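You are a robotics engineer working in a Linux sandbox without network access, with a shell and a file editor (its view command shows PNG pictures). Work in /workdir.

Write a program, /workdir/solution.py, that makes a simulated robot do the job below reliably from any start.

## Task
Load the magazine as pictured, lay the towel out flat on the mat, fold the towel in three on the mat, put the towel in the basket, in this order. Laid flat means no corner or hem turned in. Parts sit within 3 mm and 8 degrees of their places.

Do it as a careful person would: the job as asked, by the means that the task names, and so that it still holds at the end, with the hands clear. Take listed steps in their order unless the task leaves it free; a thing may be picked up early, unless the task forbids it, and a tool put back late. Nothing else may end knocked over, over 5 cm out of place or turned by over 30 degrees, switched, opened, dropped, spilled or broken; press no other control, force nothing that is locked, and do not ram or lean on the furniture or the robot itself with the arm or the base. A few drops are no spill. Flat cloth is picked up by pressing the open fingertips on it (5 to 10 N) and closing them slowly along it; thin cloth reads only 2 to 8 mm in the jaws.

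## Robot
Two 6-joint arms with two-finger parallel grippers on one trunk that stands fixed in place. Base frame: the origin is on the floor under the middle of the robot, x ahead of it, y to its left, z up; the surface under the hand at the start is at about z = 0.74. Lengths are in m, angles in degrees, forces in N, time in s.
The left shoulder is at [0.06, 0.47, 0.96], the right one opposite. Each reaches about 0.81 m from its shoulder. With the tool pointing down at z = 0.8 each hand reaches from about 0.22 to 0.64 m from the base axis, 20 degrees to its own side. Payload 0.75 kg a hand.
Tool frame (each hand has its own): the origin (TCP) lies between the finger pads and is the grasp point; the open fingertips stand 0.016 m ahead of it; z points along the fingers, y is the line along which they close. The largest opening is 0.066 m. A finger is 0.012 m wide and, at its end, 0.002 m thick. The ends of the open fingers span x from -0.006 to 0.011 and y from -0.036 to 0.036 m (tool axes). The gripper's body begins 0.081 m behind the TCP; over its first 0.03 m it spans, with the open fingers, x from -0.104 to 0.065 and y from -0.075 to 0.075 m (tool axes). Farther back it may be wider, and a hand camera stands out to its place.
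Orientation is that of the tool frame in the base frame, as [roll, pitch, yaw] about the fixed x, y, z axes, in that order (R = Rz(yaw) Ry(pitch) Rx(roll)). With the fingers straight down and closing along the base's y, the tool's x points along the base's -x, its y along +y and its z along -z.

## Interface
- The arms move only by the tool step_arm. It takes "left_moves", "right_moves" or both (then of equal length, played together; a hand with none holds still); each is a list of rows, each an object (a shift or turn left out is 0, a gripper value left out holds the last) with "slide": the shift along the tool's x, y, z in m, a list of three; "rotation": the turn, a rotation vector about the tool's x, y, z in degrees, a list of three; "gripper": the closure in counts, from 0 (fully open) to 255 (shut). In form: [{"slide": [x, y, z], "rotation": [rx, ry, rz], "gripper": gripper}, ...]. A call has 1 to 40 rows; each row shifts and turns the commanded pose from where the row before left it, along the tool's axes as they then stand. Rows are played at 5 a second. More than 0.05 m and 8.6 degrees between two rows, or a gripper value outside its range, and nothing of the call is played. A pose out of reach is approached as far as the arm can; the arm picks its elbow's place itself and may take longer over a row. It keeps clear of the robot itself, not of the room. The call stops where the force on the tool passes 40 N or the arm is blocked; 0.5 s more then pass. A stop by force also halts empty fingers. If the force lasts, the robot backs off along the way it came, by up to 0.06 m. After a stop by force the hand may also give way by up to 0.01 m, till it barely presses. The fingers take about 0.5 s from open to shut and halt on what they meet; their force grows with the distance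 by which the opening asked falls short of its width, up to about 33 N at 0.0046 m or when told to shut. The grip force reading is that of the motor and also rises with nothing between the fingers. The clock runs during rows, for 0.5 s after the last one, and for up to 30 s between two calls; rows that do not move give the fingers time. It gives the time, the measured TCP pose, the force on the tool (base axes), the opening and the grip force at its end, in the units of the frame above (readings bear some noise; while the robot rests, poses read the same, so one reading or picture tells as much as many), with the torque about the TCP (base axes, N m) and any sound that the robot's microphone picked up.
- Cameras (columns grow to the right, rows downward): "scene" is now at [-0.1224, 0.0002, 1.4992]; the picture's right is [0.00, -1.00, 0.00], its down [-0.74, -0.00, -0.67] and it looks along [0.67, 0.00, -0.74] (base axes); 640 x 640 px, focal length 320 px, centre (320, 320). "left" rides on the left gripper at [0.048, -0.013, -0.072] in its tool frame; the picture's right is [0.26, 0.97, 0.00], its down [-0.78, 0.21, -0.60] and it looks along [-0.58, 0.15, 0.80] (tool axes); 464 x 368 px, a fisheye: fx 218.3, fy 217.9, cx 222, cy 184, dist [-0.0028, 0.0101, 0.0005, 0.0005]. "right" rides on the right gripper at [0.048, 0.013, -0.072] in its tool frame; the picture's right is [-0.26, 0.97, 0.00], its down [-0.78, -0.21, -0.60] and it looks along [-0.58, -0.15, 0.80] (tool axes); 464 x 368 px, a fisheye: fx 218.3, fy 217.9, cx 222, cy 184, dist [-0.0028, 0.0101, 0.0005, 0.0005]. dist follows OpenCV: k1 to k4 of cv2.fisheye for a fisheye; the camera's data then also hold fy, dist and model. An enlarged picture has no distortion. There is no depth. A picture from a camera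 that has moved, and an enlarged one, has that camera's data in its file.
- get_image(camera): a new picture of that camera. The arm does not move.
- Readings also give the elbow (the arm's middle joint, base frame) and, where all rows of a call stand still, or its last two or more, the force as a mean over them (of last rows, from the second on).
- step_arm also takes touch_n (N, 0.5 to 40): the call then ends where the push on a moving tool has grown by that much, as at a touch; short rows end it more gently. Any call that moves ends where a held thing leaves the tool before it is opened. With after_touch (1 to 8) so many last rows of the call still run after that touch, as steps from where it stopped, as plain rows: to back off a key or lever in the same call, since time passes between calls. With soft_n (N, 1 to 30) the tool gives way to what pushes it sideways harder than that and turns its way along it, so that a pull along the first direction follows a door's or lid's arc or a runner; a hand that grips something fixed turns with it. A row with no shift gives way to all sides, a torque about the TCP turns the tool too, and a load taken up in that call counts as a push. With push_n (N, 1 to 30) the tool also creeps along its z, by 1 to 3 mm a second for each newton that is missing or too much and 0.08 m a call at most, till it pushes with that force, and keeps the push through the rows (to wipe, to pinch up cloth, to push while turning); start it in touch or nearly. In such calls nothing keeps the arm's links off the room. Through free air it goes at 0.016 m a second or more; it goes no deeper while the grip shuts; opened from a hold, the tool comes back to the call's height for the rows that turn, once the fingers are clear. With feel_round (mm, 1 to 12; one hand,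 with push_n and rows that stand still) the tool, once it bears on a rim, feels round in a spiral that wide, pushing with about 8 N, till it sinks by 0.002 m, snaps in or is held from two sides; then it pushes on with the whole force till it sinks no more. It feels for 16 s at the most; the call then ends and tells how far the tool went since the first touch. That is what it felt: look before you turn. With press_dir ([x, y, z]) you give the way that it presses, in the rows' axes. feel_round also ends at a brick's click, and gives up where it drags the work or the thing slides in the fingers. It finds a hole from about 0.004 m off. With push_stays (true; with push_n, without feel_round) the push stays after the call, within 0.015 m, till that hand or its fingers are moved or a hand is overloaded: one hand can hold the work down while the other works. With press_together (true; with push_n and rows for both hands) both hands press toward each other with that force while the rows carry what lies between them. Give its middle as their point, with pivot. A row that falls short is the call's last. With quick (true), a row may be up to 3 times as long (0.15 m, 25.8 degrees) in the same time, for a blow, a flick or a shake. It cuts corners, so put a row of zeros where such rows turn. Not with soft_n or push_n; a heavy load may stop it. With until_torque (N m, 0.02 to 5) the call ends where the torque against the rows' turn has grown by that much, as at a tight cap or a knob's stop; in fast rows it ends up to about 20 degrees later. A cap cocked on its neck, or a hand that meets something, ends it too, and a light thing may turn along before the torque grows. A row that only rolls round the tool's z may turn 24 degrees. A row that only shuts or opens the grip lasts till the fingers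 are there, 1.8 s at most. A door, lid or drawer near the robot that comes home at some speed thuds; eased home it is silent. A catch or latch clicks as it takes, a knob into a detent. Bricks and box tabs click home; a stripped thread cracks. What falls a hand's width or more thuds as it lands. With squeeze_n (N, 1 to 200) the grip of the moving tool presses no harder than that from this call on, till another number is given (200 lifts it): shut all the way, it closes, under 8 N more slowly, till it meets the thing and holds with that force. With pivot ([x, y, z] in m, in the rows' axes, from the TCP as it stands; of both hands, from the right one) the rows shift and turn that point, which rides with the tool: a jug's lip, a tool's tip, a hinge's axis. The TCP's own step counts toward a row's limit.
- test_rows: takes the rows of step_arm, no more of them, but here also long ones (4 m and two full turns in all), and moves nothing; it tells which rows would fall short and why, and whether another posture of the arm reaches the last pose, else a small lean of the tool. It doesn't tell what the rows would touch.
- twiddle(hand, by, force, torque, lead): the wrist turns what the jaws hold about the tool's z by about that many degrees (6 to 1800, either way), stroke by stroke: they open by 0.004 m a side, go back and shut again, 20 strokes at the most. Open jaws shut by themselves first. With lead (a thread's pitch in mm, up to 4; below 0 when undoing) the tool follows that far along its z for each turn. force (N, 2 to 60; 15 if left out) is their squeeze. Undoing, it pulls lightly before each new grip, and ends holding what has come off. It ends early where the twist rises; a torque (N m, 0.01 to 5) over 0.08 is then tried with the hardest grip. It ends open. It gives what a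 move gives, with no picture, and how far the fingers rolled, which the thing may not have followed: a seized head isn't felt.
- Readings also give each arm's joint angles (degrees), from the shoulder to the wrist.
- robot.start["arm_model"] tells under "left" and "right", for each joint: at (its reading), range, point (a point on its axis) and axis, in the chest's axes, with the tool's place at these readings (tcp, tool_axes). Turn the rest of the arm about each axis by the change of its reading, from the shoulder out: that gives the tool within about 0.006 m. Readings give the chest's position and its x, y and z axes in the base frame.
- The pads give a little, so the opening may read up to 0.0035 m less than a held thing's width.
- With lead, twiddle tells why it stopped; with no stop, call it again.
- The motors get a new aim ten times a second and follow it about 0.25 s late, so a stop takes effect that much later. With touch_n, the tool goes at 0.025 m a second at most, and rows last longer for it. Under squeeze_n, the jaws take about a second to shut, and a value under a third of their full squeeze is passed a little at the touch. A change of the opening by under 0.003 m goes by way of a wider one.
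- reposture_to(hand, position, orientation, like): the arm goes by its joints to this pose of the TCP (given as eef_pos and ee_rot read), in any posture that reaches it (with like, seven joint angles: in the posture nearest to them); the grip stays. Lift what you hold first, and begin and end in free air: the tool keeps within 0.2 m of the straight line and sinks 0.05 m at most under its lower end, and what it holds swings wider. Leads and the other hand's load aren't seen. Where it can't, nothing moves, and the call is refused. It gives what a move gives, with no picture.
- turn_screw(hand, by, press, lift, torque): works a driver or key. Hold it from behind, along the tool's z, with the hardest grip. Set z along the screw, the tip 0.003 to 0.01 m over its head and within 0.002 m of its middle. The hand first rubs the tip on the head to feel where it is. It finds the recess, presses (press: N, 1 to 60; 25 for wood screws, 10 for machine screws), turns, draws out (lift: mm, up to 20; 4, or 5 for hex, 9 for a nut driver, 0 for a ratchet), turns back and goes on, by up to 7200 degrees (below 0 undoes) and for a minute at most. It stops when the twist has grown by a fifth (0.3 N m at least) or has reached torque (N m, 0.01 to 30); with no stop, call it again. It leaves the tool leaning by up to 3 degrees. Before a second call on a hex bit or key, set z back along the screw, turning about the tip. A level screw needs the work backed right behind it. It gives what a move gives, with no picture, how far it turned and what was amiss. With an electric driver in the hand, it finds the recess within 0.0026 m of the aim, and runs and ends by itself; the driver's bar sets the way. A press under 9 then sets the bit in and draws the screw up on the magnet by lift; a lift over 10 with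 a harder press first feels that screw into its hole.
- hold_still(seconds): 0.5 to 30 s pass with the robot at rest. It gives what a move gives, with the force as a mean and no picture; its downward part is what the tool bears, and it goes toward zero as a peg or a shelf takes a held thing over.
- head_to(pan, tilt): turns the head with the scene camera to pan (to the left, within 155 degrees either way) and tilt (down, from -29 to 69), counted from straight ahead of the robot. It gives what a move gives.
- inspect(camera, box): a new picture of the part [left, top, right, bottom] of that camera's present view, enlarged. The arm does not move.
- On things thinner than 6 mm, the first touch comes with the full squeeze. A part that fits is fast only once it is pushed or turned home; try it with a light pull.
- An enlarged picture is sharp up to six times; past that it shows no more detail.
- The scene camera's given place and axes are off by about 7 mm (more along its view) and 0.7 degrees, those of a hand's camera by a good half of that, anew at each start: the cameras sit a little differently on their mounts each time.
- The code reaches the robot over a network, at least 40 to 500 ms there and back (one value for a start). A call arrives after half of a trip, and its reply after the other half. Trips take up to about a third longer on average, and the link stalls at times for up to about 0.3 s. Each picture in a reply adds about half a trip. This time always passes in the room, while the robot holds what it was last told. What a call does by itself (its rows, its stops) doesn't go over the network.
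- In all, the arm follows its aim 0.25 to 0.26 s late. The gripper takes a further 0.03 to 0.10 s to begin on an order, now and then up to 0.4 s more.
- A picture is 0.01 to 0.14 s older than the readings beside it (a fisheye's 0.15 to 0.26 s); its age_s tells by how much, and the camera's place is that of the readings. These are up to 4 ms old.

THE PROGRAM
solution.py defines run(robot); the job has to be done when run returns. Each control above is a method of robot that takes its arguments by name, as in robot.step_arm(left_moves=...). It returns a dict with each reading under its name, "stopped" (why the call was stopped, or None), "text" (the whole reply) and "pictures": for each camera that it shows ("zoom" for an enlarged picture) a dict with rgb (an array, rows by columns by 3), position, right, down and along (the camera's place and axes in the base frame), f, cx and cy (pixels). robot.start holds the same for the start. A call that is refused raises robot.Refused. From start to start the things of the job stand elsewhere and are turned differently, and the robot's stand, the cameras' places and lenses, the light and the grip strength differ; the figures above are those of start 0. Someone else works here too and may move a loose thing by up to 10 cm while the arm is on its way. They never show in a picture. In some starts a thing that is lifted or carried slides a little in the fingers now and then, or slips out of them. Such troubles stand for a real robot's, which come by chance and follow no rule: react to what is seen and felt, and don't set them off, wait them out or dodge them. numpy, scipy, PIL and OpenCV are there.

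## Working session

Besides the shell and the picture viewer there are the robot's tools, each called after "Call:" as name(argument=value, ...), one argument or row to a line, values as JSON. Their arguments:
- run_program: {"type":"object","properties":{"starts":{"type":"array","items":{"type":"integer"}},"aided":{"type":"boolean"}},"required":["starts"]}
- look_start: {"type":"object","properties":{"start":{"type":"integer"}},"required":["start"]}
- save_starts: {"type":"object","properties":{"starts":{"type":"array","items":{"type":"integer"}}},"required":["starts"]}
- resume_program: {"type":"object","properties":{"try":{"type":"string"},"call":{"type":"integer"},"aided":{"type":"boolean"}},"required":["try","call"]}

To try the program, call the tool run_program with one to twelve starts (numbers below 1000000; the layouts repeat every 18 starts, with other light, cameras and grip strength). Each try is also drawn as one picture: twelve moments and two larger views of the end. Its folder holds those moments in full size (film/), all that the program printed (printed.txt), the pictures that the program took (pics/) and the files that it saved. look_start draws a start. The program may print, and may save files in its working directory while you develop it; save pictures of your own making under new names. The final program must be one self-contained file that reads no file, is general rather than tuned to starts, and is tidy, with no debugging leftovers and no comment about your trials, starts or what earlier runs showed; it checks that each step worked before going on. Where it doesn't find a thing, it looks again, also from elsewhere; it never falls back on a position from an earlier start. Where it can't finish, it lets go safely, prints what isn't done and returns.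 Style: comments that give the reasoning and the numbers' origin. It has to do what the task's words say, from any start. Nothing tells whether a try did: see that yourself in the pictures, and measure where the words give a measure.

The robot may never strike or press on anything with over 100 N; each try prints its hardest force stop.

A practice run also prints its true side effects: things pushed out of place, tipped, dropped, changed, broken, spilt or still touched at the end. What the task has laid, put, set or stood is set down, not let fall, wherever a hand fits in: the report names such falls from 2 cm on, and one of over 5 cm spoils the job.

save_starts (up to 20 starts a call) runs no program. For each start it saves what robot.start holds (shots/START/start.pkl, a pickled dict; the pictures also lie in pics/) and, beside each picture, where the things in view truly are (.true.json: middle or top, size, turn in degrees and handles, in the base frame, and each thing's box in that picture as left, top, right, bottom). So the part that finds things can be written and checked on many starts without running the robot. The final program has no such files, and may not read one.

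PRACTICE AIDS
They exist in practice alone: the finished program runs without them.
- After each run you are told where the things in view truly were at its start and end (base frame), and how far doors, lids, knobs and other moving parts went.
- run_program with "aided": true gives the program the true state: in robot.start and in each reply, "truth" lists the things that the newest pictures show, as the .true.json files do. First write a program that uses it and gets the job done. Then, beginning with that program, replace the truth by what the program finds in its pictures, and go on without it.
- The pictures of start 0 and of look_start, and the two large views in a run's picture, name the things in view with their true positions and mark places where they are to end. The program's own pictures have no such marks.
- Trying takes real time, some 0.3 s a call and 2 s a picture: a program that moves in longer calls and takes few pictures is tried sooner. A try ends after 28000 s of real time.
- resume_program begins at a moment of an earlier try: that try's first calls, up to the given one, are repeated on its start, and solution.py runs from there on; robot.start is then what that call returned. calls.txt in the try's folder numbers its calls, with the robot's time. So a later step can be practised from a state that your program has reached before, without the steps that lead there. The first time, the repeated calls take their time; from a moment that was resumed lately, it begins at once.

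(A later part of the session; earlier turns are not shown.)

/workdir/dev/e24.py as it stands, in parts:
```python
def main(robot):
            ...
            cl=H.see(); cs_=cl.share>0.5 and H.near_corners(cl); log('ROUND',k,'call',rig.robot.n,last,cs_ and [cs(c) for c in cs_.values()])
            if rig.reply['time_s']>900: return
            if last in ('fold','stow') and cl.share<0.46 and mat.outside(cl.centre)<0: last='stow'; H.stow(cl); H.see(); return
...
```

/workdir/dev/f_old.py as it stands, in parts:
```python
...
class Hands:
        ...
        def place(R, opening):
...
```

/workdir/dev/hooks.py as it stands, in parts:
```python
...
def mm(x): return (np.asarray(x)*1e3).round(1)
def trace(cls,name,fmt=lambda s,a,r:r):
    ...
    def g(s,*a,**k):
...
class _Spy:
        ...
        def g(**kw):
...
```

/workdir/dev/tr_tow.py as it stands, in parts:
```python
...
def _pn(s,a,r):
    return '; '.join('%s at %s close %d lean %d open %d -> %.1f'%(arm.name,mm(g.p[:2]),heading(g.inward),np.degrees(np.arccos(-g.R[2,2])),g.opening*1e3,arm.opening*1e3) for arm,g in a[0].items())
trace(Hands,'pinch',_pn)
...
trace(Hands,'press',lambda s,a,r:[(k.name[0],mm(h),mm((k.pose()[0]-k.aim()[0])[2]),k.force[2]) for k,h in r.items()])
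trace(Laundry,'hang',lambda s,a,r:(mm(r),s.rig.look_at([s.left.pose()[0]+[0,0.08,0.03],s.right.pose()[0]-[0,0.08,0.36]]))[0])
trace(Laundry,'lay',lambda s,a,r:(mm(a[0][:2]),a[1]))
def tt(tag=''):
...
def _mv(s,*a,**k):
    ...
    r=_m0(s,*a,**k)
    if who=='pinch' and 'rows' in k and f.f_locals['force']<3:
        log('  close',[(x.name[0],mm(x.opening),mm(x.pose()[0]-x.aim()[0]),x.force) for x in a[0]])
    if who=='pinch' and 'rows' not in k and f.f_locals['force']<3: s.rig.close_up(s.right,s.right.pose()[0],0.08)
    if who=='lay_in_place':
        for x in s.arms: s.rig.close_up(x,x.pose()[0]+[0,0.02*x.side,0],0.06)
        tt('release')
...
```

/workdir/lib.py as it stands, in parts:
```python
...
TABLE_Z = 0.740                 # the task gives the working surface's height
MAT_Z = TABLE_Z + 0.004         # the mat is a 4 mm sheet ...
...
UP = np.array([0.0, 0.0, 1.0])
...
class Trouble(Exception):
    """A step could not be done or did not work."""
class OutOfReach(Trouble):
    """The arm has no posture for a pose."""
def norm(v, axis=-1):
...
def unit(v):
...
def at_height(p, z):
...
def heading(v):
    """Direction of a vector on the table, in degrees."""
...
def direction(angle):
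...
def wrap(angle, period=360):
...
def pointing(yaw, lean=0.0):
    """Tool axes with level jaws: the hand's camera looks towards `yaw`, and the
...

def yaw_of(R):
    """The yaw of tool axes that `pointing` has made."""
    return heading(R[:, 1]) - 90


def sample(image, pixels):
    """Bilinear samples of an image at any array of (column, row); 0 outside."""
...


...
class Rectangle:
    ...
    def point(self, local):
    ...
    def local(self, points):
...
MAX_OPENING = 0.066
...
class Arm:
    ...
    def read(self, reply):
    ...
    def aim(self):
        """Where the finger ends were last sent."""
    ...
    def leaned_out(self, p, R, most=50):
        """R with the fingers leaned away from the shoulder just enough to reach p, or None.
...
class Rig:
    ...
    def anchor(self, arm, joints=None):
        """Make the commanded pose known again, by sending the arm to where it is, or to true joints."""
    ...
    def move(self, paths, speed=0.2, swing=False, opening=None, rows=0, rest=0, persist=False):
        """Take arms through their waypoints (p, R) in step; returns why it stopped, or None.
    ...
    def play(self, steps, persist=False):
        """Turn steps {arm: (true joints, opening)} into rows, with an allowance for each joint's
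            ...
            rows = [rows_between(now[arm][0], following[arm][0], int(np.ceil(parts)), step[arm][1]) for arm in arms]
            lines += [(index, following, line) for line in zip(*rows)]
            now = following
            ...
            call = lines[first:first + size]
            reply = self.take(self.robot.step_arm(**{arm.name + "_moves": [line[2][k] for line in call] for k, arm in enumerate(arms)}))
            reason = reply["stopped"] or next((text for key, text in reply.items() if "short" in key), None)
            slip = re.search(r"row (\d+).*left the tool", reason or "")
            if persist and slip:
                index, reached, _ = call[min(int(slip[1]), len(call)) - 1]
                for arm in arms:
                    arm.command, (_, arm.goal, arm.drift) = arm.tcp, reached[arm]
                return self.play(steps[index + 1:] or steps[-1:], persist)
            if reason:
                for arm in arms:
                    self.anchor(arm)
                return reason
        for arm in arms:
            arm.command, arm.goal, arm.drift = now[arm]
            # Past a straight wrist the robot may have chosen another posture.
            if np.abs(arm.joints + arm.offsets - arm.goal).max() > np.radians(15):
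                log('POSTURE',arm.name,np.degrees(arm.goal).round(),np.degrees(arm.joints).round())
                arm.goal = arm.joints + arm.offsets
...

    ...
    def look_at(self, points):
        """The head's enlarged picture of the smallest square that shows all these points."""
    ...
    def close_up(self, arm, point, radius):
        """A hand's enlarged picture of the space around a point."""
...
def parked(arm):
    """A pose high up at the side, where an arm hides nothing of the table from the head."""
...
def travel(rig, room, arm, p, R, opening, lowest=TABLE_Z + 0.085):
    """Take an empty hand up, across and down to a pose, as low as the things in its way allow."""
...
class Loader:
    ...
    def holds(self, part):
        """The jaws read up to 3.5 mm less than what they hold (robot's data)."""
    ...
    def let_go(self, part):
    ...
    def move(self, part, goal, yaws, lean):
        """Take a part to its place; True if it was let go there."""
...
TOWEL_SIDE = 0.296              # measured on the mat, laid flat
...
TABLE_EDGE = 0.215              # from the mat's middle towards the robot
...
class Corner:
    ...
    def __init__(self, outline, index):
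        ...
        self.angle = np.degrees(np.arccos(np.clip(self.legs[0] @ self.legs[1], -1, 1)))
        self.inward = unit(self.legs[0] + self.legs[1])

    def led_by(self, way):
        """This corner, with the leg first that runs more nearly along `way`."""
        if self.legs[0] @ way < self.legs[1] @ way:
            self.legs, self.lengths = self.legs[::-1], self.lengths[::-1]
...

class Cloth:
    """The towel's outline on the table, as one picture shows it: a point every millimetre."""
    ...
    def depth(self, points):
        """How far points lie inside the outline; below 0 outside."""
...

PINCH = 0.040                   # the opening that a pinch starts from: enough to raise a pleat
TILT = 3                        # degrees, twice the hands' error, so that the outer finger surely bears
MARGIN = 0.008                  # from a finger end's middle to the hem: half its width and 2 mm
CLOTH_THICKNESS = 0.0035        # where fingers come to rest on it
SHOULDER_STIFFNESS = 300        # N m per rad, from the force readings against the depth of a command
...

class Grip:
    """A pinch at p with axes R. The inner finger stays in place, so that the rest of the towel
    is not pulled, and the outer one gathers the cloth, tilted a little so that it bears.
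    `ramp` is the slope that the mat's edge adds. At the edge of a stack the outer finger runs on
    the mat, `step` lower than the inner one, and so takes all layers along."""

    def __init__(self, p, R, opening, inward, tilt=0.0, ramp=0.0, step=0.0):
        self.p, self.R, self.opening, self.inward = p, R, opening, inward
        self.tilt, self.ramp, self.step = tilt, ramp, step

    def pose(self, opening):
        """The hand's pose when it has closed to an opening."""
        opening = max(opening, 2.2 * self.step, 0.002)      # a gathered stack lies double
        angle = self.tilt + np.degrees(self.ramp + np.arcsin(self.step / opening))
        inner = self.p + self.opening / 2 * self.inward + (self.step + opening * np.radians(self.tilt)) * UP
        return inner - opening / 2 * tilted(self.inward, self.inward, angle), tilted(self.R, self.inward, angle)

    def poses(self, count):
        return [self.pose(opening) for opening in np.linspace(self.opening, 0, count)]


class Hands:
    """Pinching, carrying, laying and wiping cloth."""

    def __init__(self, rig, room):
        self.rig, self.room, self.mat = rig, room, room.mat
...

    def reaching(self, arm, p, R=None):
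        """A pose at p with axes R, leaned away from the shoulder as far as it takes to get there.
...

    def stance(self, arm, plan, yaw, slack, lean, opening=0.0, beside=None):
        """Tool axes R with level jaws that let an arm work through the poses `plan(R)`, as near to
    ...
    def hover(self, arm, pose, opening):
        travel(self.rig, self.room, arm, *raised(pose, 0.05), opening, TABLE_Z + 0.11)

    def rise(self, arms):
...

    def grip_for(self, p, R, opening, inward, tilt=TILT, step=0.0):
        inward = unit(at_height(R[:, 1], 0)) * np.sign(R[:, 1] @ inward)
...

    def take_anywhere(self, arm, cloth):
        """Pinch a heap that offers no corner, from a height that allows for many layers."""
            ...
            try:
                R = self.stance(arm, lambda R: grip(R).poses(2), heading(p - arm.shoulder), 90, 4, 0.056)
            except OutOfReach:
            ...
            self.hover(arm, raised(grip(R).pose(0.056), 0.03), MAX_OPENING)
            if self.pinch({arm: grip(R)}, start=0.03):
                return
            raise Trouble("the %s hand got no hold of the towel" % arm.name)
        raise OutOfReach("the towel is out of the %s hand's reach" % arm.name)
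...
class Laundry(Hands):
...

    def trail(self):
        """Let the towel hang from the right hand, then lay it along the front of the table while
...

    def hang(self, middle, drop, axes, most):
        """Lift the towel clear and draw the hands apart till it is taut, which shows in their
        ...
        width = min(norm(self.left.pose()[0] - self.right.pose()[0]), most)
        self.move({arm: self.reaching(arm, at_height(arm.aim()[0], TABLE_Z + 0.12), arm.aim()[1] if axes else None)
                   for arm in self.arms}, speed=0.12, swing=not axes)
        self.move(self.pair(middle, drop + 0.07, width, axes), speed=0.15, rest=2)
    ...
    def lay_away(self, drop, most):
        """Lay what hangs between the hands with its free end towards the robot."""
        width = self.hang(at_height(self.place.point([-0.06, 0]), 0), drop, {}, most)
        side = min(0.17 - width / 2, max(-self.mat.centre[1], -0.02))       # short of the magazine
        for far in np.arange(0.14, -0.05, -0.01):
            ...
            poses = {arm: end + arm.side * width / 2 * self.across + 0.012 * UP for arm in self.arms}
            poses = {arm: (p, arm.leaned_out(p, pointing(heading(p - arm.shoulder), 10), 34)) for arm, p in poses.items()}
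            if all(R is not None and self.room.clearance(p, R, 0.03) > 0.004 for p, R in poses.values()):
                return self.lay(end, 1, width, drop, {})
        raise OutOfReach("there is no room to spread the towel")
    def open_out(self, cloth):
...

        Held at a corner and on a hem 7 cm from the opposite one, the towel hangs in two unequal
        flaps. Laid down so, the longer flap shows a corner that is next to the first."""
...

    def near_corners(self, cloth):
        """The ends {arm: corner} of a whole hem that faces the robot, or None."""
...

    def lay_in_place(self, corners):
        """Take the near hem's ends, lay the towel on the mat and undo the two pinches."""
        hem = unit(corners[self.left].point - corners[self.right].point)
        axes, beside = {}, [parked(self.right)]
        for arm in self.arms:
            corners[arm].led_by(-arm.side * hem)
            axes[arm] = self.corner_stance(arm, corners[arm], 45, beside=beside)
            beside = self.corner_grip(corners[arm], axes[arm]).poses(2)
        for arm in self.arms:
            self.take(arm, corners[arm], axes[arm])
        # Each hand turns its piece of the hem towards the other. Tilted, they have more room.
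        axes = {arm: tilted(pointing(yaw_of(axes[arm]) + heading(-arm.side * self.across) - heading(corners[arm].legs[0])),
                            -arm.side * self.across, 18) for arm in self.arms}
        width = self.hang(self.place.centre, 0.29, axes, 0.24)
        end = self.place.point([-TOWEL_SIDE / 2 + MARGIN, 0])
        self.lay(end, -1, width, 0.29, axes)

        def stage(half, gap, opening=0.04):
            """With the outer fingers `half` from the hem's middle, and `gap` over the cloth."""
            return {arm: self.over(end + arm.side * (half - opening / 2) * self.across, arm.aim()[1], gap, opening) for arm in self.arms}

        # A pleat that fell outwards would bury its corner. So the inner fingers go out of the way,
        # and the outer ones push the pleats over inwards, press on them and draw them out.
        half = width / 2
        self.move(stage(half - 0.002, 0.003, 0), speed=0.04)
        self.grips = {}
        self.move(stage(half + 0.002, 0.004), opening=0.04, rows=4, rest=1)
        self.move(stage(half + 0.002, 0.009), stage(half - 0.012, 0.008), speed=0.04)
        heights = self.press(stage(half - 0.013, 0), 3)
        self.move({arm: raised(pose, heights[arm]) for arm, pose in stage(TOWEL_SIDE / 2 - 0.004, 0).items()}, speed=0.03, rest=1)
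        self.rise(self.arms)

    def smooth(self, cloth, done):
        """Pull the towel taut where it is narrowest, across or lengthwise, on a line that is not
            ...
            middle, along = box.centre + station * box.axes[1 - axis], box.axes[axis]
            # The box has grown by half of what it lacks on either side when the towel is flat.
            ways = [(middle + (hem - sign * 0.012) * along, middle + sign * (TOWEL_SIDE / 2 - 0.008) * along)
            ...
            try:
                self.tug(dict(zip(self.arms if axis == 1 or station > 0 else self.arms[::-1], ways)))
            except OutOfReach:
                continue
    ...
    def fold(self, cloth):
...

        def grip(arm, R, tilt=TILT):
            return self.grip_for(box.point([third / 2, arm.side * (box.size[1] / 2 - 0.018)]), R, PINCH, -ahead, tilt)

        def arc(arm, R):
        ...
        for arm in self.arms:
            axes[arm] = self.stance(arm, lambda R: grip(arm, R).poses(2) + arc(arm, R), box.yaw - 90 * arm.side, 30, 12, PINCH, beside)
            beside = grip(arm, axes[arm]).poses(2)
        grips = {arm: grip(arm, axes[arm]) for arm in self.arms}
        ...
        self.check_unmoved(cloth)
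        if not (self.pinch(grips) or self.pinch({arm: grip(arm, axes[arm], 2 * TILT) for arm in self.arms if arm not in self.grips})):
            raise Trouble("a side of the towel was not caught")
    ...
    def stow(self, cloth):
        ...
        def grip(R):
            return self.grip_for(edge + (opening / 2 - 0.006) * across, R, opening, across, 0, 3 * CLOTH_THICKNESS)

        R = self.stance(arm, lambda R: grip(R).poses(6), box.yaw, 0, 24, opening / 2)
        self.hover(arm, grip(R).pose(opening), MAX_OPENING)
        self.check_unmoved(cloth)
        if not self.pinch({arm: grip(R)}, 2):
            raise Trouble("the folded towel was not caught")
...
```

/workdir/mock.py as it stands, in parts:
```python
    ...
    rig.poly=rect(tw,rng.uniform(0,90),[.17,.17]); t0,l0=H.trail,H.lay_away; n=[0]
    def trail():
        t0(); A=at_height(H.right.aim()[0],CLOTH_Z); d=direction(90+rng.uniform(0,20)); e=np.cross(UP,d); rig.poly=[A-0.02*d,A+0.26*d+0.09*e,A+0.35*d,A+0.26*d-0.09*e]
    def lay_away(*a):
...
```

View /workdir/m.png

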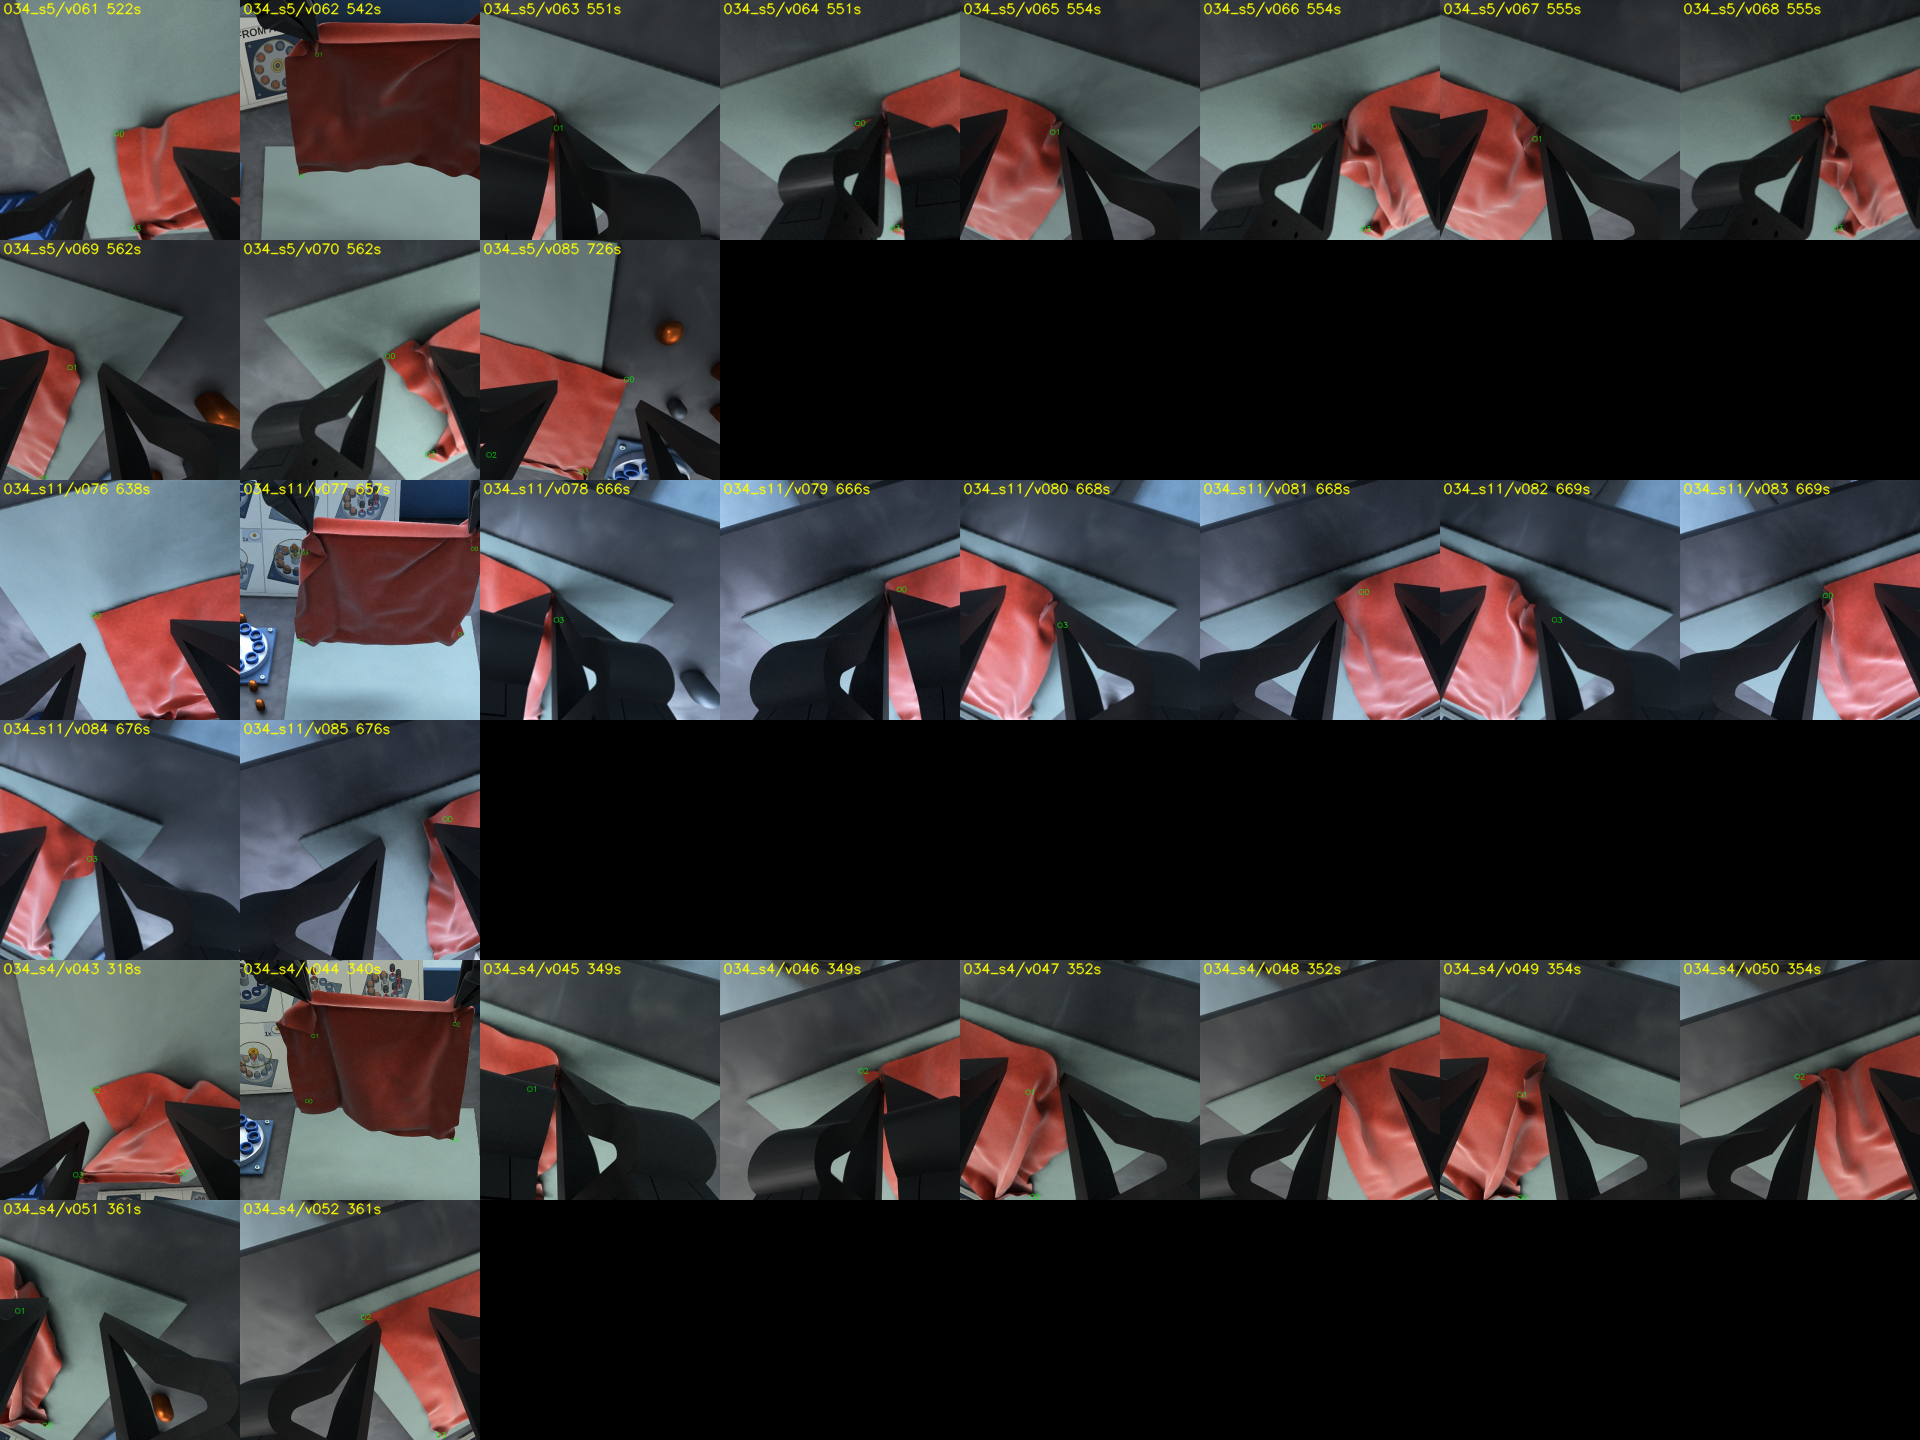

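```bash
cd /workdir && cp -r src src_034 && python3 - <<'E'
def rep(a,b):
    global s
    assert s.count(a)>=1,a
    s=s.replace(a,b)
def between(a,b,new):
    global s
    i=s.index(a); j=s.index(b,i); s=s[:i]+new+s[j:]
s=open('src/a_geometry.py').read()
between('def yaw_of(R):','def sample(','''def yaw_of(R):
    """The yaw that tool axes have when their fingers are swung straight down."""
    return heading(R[:, 1] - R[2, 1] / (R[2, 2] - 1) * R[:, 2]) - 90


''')
open('src/a_geometry.py','w').write(s)

s=open('src/b_arm.py').read()
between('            slip = re.search(','        for arm in arms:\n            arm.command, arm.goal, arm.drift = now','''            if reason:
                for arm in arms:
                    self.anchor(arm)
                slip = re.search(r"row (\\d+).*left the tool", reason)
                if persist and slip:
                    index = call[min(int(slip[1]), len(call)) - 1][0]
                    return self.play(steps[index + 1:] or steps[-1:], persist)
                return reason
''')
rep("lines += [(index, following, line) for line in zip(*rows)]","lines += [(index, line) for line in zip(*rows)]")
rep("[line[2][k] for line in call]","[line[k] for _, line in call]")
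open('src/b_arm.py','w').write(s)

s=open('src/g_hands.py').read()
between('PINCH = 0.040','MARGIN =','''PINCH = 0.048                   # the opening that a pinch starts from; narrower ones may raise no pleat
ROCK = 3                        # degrees, more than the slope that may lie unknown under the fingers
''')
between('class Grip:','    def poses(self, count)','''class Grip:
    """A pinch at p with axes R. The inner finger stays in place, so that the rest of the towel
    is not pulled, and the outer one gathers the cloth. `slope` lowers the outer finger by so
    many degrees. At the edge of a stack it runs on the mat, `step` lower than the inner one,
    and so takes all layers along."""

    def __init__(self, p, R, opening, inward, slope, step):
        self.p, self.R, self.opening, self.inward, self.slope, self.step = p, R, opening, inward, slope, step

    def pose(self, opening, rock=0):
        """The hand's pose when it has closed to an opening, or rocked onto its outer finger."""
        opening = max(opening, 2.2 * self.step, 0.002)      # a gathered stack lies double
        angle = self.slope + rock + np.degrees(np.arcsin(self.step / opening))
        inner = self.p + self.opening / 2 * self.inward + (self.step + opening * np.radians(max(rock, 0))) * UP
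        return inner - opening / 2 * tilted(self.inward, self.inward, angle), tilted(self.R, self.inward, angle)

    def heights(self, p, R):
        """How high the inner and the outer finger stand when the open hand is at a pose."""
        return p[2] + np.array([0.5, -0.5]) * self.opening * R[2, 1] * np.sign(R[:, 1] @ self.inward)

    def course(self):
        """The poses between which the hand moves."""
        return [self.pose(self.opening, ROCK), self.pose(self.opening, -ROCK)] + self.poses(5 if self.step else 2)[1:]

''')
between('    def reaching(self','    def stance(','''    def reaching(self, arm, p, R):
        """A pose at p with axes R, leaned away from the shoulder as far as it takes to get there."""
        R = arm.leaned_out(p, R, int(100 - np.degrees(np.arccos(np.clip(-R[2, 2], -1, 1)))))
        if R is None:
            raise OutOfReach("the %s arm cannot hold the towel there" % arm.name)
        return p, R

    def turned(self, arm, angle, p):
        """Upright axes for the way to p, with the hand turned by an angle or as far as its wrist goes."""
        here, R = arm.aim()
        old, new = heading(here - arm.shoulder), heading(p - arm.shoulder)
        return pointing(new + np.clip(wrap(yaw_of(R) - old) + old - new + angle, -145, 145))

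''')
rep('''        travel(self.rig, self.room, arm, *raised(pose, 0.05), opening, TABLE_Z + 0.11)
''','''        travel(self.rig, self.room, arm, *raised(pose, 0.05), opening, TABLE_Z + 0.11)
''')
between('    def grip_for(self','    def take_anywhere(','''    def grip_for(self, p, R, opening, inward, step=0.0):
        inward = unit(at_height(R[:, 1], 0)) * np.sign(R[:, 1] @ inward)
        inner, outer = (self.over(p + sign * opening / 2 * inward, R, -CLOTH_THICKNESS if step else 0)[0][2] for sign in (1, -1))
        return Grip(at_height(p, inner), R, opening, inward, np.degrees((inner - outer) / opening), step)

    def level(self, grips, force, start):
        """Press both finger ends of each hand on the cloth. If only the outer one bore, the cloth
        would slide away under the other; if only the inner one, it would stay flat. So the hand
        rocks from one onto the other, and notes how high each stands. Returns as `press` does."""
        heights = self.press({arm: grip.pose(grip.opening, ROCK) for arm, grip in grips.items()}, force,
                             max(grip.opening for grip in grips.values()), start)
        first = {arm: grip.heights(*arm.pose()) for arm, grip in grips.items()}
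        self.move({arm: raised(grip.pose(grip.opening, -ROCK), heights[arm]) for arm, grip in grips.items()}, rows=3, rest=1)
        for arm, grip in grips.items():
            second = grip.heights(*arm.pose())
            # Midway between the two poses the inner finger was this much too high, and the outer one that much.
            inner, outer = (first[arm] - second) * [0.5, -0.5]
            grip.slope += np.clip(np.degrees((outer - inner) / grip.opening), -ROCK, ROCK)
            heights[arm] -= np.clip(self.shortfall(arm, force), -0.003, 0.003)
        return heights

    def pinch(self, grips, force=7, start=0.008):
        """From over the cloth: press the finger ends on it, close them along it in 2 s, and lift 2 cm."""
        heights = self.level(grips, force, start)
        opening = max(grip.opening for grip in grips.values())

        def stage(share):
            return {arm: raised(grip.pose(grip.opening * share), heights[arm]) for arm, grip in grips.items()}

        self.move(stage(1), rows=2)
        # A stack lifts the fingers as it is gathered, so the hand eases off on the way.
        for shares in np.array_split(np.linspace(0.9, 0, 10), 3 if any(grip.step for grip in grips.values()) else 1):
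            self.move(*map(stage, shares), opening=opening * shares[-1], rows=1, rest=2)
            for arm in grips:
                heights[arm] += max(-self.shortfall(arm, force) - 0.001, 0)
        self.move({arm: raised(grip.pose(0), max(heights[arm], 0) + 0.02) for arm, grip in grips.items()}, speed=0.06, rest=1)
        self.grips.update({arm: grip for arm, grip in grips.items() if self.holds(arm)})
        return all(arm in self.grips for arm in grips)

    def corner_grip(self, corner, R, attempt=0):
        """The pinch with these axes that has the fingers just inside a corner, by its margins.
        Each new attempt takes more cloth."""
        opening = PINCH + 0.006 * attempt
        across = unit(corner.legs[1] - (corner.legs[1] @ corner.legs[0]) * corner.legs[0])
        insets = [abs(leg @ R[:, 1]) * opening / 2 + margin for leg, margin in zip((corner.legs[0], across), corner.margins)]
        if corner.margins[0] > 0.03:
            p = corner.point + insets[0] * corner.legs[0] + insets[1] * across
        elif abs(corner.angle - 90) < 25:
            p = corner.point + insets[0] * corner.legs[0] + insets[1] * corner.legs[1]
        else:
            p = corner.point + (corner.margins[0] + opening / 2) * corner.inward
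        return self.grip_for(p, R, opening, corner.inward)

    def corner_stance(self, arm, corner, slack, beside=None):
        """Axes that close along a corner's first leg, with the hand facing away from its shoulder."""
        outward = heading(corner.point - arm.shoulder)
        return self.stance(arm, lambda R: self.corner_grip(corner, R, 2).course() + self.corner_grip(corner, R).poses(2),
                           outward + wrap(heading(corner.legs[0]) + 90 - outward, 180), slack, 4, PINCH, beside)

    def take(self, arm, corner, R):
        """Pinch a corner, as the hand's own camera sees it."""
        for attempt in range(3):
            grip = self.corner_grip(corner, R, attempt)
            self.hover(arm, grip.pose(grip.opening), MAX_OPENING)
            seen = Cloth(self.rig.close_up(arm, grip.p, 0.085), grip.p, 0.085)
            # A pinch that has failed may have pushed the corner along.
            near = [c.point for c in seen.corners
                    if norm(c.point - corner.point) < (0.055 if attempt else 0.025) and c.inward @ corner.inward > 0.7]
            if near:
                corner.point = min(near, key=lambda point: norm(point - corner.point))
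                grip = self.corner_grip(corner, R, attempt)
            if seen.depth(grip.p) < 0 or abs(seen.depth(corner.point)) > 0.025:
                raise Trouble("the towel's corner is not where it was")
            if self.pinch({arm: grip}):
                return
        raise Trouble("the %s hand got no hold of the towel" % arm.name)

''')
rep("lambda R: grip(R).poses(2), heading(p - arm.shoulder)","lambda R: grip(R).course(), heading(p - arm.shoulder)")
rep('''            if self.pinch({arm: grip(R)}, start=0.03):
                return
''','''            if self.pinch({arm: grip(R)}, start=0.03):
                return grip(R).inward
''')
rep("MARGIN = 0.008                  # from a finger end's middle to the hem: half its width and 2 mm\n","")
open('src/g_hands.py','w').write(s)

s=open('src/f_towel.py').read()
rep('''        self.inward = unit(self.legs[0] + self.legs[1])
''','''        self.inward = unit(self.legs[0] + self.legs[1])
        # How far along each leg the fingers that take it keep from the tip: at least half their width and 3 mm.
        self.margins = 0.009, 0.009
''')
rep('''    def led_by(self, way):
        """This corner, with the leg first that runs more nearly along `way`."""
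''','''    def led_by(self, way, margins=None):
        """This corner, with the leg first that runs more nearly along `way`."""
        self.margins = margins or self.margins
''')
open('src/f_towel.py','w').write(s)

s=open('src/h_laundry.py').read()
between('    def trail(self):','    def hang(self','''    def trail(self, inward):
        """Let the towel hang from the right hand, then lay it along the front of the table while
        moving to the right. The corner that hung lowest ends up trailing, in the left hand's reach.
        The hand turns so that the way `inward` from its pinch trails too, or the towel would twist."""
        arm, (p, R) = self.right, self.right.aim()
        # The lane begins short of the magazine and stays in sight beyond the trunk.
        lane, first = max(self.mat.centre[0] - 0.06, 0.36), np.clip(self.mat.centre[1] + 0.17, 0.05, 0.12)
        # Along it the arm points about 40 degrees to the left, and the wrist turns 140 from there.
        turned = pointing(40 + np.clip(wrap(yaw_of(R) + 90 - heading(inward) - 40), -140, 140))

        def stage(q, lean):
            return {arm: self.reaching(arm, q, tilted(turned, direction(heading(q - arm.shoulder)), lean))}

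        self.move({arm: self.reaching(arm, at_height(p, TABLE_Z + 0.15), pointing(yaw_of(R)))}, speed=0.15, swing=True)
        stages = [stage(np.array([lane, first - 0.46 + left, TABLE_Z + 0.02 + height]), 120 * height) for left, height in slope(0.46, 0.38)]
        self.move(stage(np.array([lane, (p[1] + first) / 2, TABLE_Z + 0.44]), 50), stages[0], speed=0.2, swing=True, rest=4)
        self.move(*stages[1:], speed=0.15, swing=True)

    def hold_true_corner(self, cloth):
        """Get a real corner into the right hand, and return the opposite one. What looks like a
        corner on a heap may be a fold; then the towel trails short, and its tip is taken instead."""
        corners = sorted(cloth.corners, key=cloth.doubt)
        for _ in range(3):
            # The jaws close across the hem that will later be stretched between the hands.
            corners = [c.led_by(np.cross(c.inward, UP)) for c in corners if all(norm(c.point - p) > 0.015 for p in self.tried)]
            try:
                corner, R = self.first_in_reach(self.right, corners)
            except OutOfReach:
                inward = self.take_anywhere(self.right, self.see())
            else:
                self.tried.append(corner.point)
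                self.take(self.right, corner, R)
                inward = corner.inward
            self.tried = []
            self.trail(inward)
            held = self.right.pose()[0]
            tip = self.see().farthest(lambda outline: norm(outline - held))
            # The diagonal is 0.42 m, of which the pinch and the lifted end take up to 9 cm.
            if norm(tip.point - held) > 0.325:
                return tip
            self.let_go(self.right)
            corners = [tip]
        raise Trouble("no corner of the towel was found")

    def first_in_reach(self, arm, corners):
        """The first corner on the table that a hand can take, with the hand's axes."""
        for corner in corners:
            if self.mat.local(corner.point)[0] > -TABLE_EDGE:
                try:
                    return corner, self.corner_stance(arm, corner, 90)
                except OutOfReach:
                    continue
        raise OutOfReach("no corner of the towel is in the %s hand's reach" % arm.name)

    # --- with two points in the hands ---

    def pair(self, middle, height, width, axes):
        """The stage with the hands on either side of `middle`."""
        return {arm: self.reaching(arm, at_height(middle + arm.side * width / 2 * self.across, MAT_Z + height), axes[arm])
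                for arm in self.arms}

''')
rep('''TABLE_Z + 0.12), arm.aim()[1] if axes else None)
                   for arm in self.arms}, speed=0.12, swing=not axes)''','''TABLE_Z + 0.12), arm.aim()[1]) for arm in self.arms}, speed=0.12)''')
rep('''        width = self.hang(at_height(self.place.point([-0.06, 0]), 0), drop, {}, most)
''','''        middle = self.place.point([-0.06, 0])
        # Both hands turn with the line between them, so that neither twists its corner.
        angle = heading(self.across) - heading(self.left.aim()[0] - self.right.aim()[0])
        axes = {arm: self.turned(arm, angle, middle + arm.side * 0.13 * self.across) for arm in self.arms}
        width = self.hang(middle, drop, axes, most)
''')
rep("arm.leaned_out(p, pointing(heading(p - arm.shoulder), 10), 34)","arm.leaned_out(p, axes[arm], 34)")
rep("return self.lay(end, 1, width, drop, {})","return self.lay(end, 1, width, drop, axes)")
between('        Held at a corner and on a hem 7 cm','    def near_corners(','''        Held at a corner and on the far hem 7 cm from the opposite one, the towel hangs in two
        unequal flaps. Laid down so, the longer one is on top, and shows a corner next to the first."""
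        tip = self.hold_true_corner(cloth)
        self.take(self.left, *self.first_in_reach(self.left, [tip.led_by(self.ahead, (0.04, 0.009))]))
        self.lay_away(0.24, 0.30)
        self.let_go(self.left)
        held = self.right.pose()[0]
        corner = self.see().farthest(lambda outline: -outline @ self.ahead)
        self.take(self.left, *self.first_in_reach(self.left, [corner.led_by(corner.point - held, (0.009, 0.014))]))
        self.lay_away(0.26, 0.29)
        self.let_go(*self.arms)

''')
between('    def lay_in_place(self','    def smooth(','''    def lay_in_place(self, corners):
        """Take the near hem's ends, lay the towel on the mat and undo the two pinches. These close
        across that hem: their pleats then run along it, and the towel hangs at its full width."""
        beyond = np.cross(corners[self.left].point - corners[self.right].point, UP)
        axes, beside = {}, [parked(self.right)]
        for arm in self.arms:
            axes[arm] = self.corner_stance(arm, corners[arm].led_by(beyond, (0.018, 0.014)), 30, beside)
            beside = self.corner_grip(corners[arm], axes[arm]).course()
        for arm in self.arms:
            self.take(arm, corners[arm], axes[arm])
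        opening = max(grip.opening for grip in self.grips.values())
        end, half = self.place.point([-TOWEL_SIDE / 2 + 0.018 + opening, 0]), TOWEL_SIDE / 2 - 0.014

        def grip(arm, R):
            """The pinch that is played backwards, drawing the pleat out and 6 mm more."""
            return self.grip_for(end + arm.side * half * self.across - (opening + 0.006) / 2 * self.ahead, R, opening + 0.006, self.ahead)

        for arm in self.arms:
            yaw = yaw_of(axes[arm]) - heading(self.grips[arm].inward) + heading(self.ahead)
            axes[arm] = self.stance(arm, lambda R: grip(arm, R).course(), yaw, 0, 8, opening, [parked(self.other(arm))])
        half = self.hang(self.place.centre, 0.25, axes, 0.28) / 2
        self.lay(end, -1, 2 * half, 0.25, axes)
        grips, self.grips = {arm: grip(arm, axes[arm]) for arm in self.arms}, {}
        heights = self.press({arm: grips[arm].pose(0) for arm in self.arms}, 5)
        # Rocked a little onto the outer fingers, the hands are sure to take the hem along.
        self.move(*[{arm: raised(grips[arm].pose(share * (opening + 0.006), 1.5), heights[arm]) for arm in self.arms}
                    for share in np.linspace(0.1, 1, 10)], opening=opening + 0.006, rows=1, rest=1)
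        self.rise(self.arms)

''')
between("            # The box has grown by half","            try:\n                self.tug","""            # What the whole box lacks is made up mostly on the side that is wrinkled.
            rough = np.array([cloth.unevenness(middle + 0.7 * hem * along, 0.045) for hem in (high, low)]) ** 2
            ends = box.size[axis] / 2 + (TOWEL_SIDE - box.size[axis]) * rough / rough.sum()
            ways = [(middle + (hem - sign * 0.012) * along, middle + sign * (end - 0.008) * along)
                    for sign, hem, end in zip((1, -1), (high, low), ends)]
""")
rep('''        def grip(arm, R, tilt=TILT):
            return self.grip_for(box.point([third / 2, arm.side * (box.size[1] / 2 - 0.018)]), R, PINCH, -ahead, tilt)
''','''        def grip(arm, R):
            return self.grip_for(box.point([third / 2, arm.side * (box.size[1] / 2 - 0.018)]), R, PINCH, -ahead)
''')
rep("grip(arm, axes[arm], 2 * TILT)","grip(arm, axes[arm])")
rep("lambda R: grip(arm, R).poses(2) + arc(arm, R)","lambda R: grip(arm, R).course() + arc(arm, R)")
rep("R, opening, across, 0, 3 * CLOTH_THICKNESS)","R, opening, across, 3 * CLOTH_THICKNESS)")
rep("lambda R: grip(R).poses(6)","lambda R: grip(R).course()")
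rep("if not self.pinch({arm: grip(R)}, 2):","if not self.pinch({arm: grip(R)}, 3):")
open('src/h_laundry.py','w').write(s)

s=open('dev/tr_tow.py').read()
s=s.replace("f.f_locals['force']<3","f.f_locals['force']<4")
rep("'%s at %s close %d lean %d open %d -> %.1f'%(","'%s at %s close %d lean %d open %d -> %.1f slope %.1f'%(")
rep("arm.opening*1e3) for arm,g","arm.opening*1e3,g.slope) for arm,g")
rep("trace(Laundry,'hang',lambda s,a,r:(mm(r),s.rig.look_at([s.left.pose()[0]+[0,0.08,0.03],s.right.pose()[0]-[0,0.08,0.36]]))[0])","""def _peek(s): s.rig.look_at([s.left.pose()[0]+[0,0.08,0.03],s.right.pose()[0]-[0,0.08,0.36]]); tt('hanging')
def _shake(s,v,pat,quick):
    r=s.rig.take(s.rig.robot.step_arm(quick=quick,**{a.name+'_moves':[{'slide':(a.command[1].T@np.array(v)*k).tolist()} for k in pat+[0]*8] for a in s.arms}))
    if r['stopped']:
        for a in s.arms: s.rig.anchor(a)
def _hang(s,a,r):
    _peek(s)
    if a[1]>0.245:
        _shake(s,[-0.049,0,0],[1,1,-1,-1]*3,False); _peek(s)
        _shake(s,[-0.09,0,0],[1,-1]*5,True); _peek(s)
    return mm(r)
trace(Laundry,'hang',_hang)""")
rep("    if who=='lay_in_place':\n","    if who=='lay_in_place' or (who=='lay' and sys._getframe(2).f_code.co_name!='x' and f.f_locals['way']<0 and len(a)>1):\n")
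open('dev/tr_tow.py','w').write(s)
s=open('mock.py').read()
rep("def trail():\n        t0();","def trail(i):\n        t0(i);")
open('mock.py','w').write(s)
E
sed -i "s/if rig.reply\['time_s'\]>900: return/if rig.reply['time_s']>620 and last not in ('fold',): return/" dev/e24.py
./build.sh dev/tr_tow.py dev/e24.py && time ./mk.sh 400; python3 -c "
from lib import *
print([round(yaw_of(tilted(pointing(y,l),direction(77),t)),1) for y,l,t in ((30,0,0),(30,40,0),(-120,0,50))])"
```

```text
undefined STATE 2208
0 [ 0.52  -0.025] open 110/1 place 68/1 smooth 29/0 smooth 31/0 fold 42/1 stow 47/0 []
1 [ 0.42  -0.025] open 112/1 place 68/1 smooth 29/0 smooth 29/0 fold 40/1 stow 50/1 ['hands hang']
2 [ 0.47  -0.175] open 112/1 place 71/1 smooth 29/0 smooth 29/1 fold 43/1 stow 52/1 ['sing r hover']
3 [ 0.47  -0.075] open 112/1 place 68/1 smooth 30/0 smooth 29/0 fold 42/1 stow 50/1 []
4 [0.52  0.025] open 111/1 place 69/1 smooth 28/0 smooth 30/0 fold 42/1 stow 48/1 []
5 [ 0.42  -0.125] open 113/2 place 71/1 smooth 31/0 smooth 30/0 fold 41/1 stow 55/1 ['hit r press -10', 'hit r press -5', 'sing r press', 'sing r stow']
6 [ 0.42  -0.125] open 111/1 place 70/1 smooth 30/0 smooth 29/0 fold 41/1 stow 55/1 ['hit r press -10', 'hit r press -5', 'sing r press', 'sing r stow']
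7 [ 0.42  -0.025] open 110/1 place 68/1 smooth 29/0 smooth 29/0 fold 40/1 stow 49/1 ['hands hang']
8 [ 0.42  -0.125] open 111/1 place 71/1 smooth 30/0 smooth 30/0 fold 41/1 stow 56/1 ['hit r press -10', 'hit r press -5', 'sing r press', 'sing r stow']
9 [ 0.47  -0.025] open 112/1 place 69/1 smooth 28/0 smooth 29/0 fold 40/1 stow 49/0 []
10 [ 0.42  -0.025] open 108/1 place 70/1 smooth 29/0 smooth 29/0 fold 40/1 stow 50/1 []
11 [ 0.42  -0.025] open 112/1 place 70/1 smooth 30/0 smooth 30/0 fold 40/1 stow 49/1 []
12 [ 0.57  -0.075] open 112/1 place 67/1 smooth 29/0 smooth 30/1 fold 43/1 stow 47/1 []
13 [ 0.42  -0.125] open 112/1 place 69/1 smooth 30/0 smooth 29/0 fold 41/1 stow 56/1 ['hit r press -10', 'hit r press -5', 'sing r press', 'sing r stow']
14 [ 0.42  -0.125] open 111/1 place 71/1 smooth 30/0 smooth 29/0 fold 41/1 stow 56/1 ['hit r press -10', 'hit r press -5', 'sing r press', 'sing r stow']
15 [ 0.52  -0.025] open 110/1 place 68/1 smooth 28/0 smooth 29/0 fold 42/1 stow 48/1 []
16 [ 0.47  -0.075] open 112/1 place 70/1 smooth 30/0 smooth 29/0 fold 42/1 stow 49/1 []
17 [ 0.42  -0.125] open 112/1 place 71/1 smooth 30/0 smooth 29/0 fold 41/1 stow 55/1 ['hit r press -10', 'hit r press -5', 'sing r press', 'sing r stow']
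[np.float64(30.0), np.float64(30.0), np.float64(-120.0)]
real	0m38.562s
user	1m13.126s
sys	0m2.601s
```

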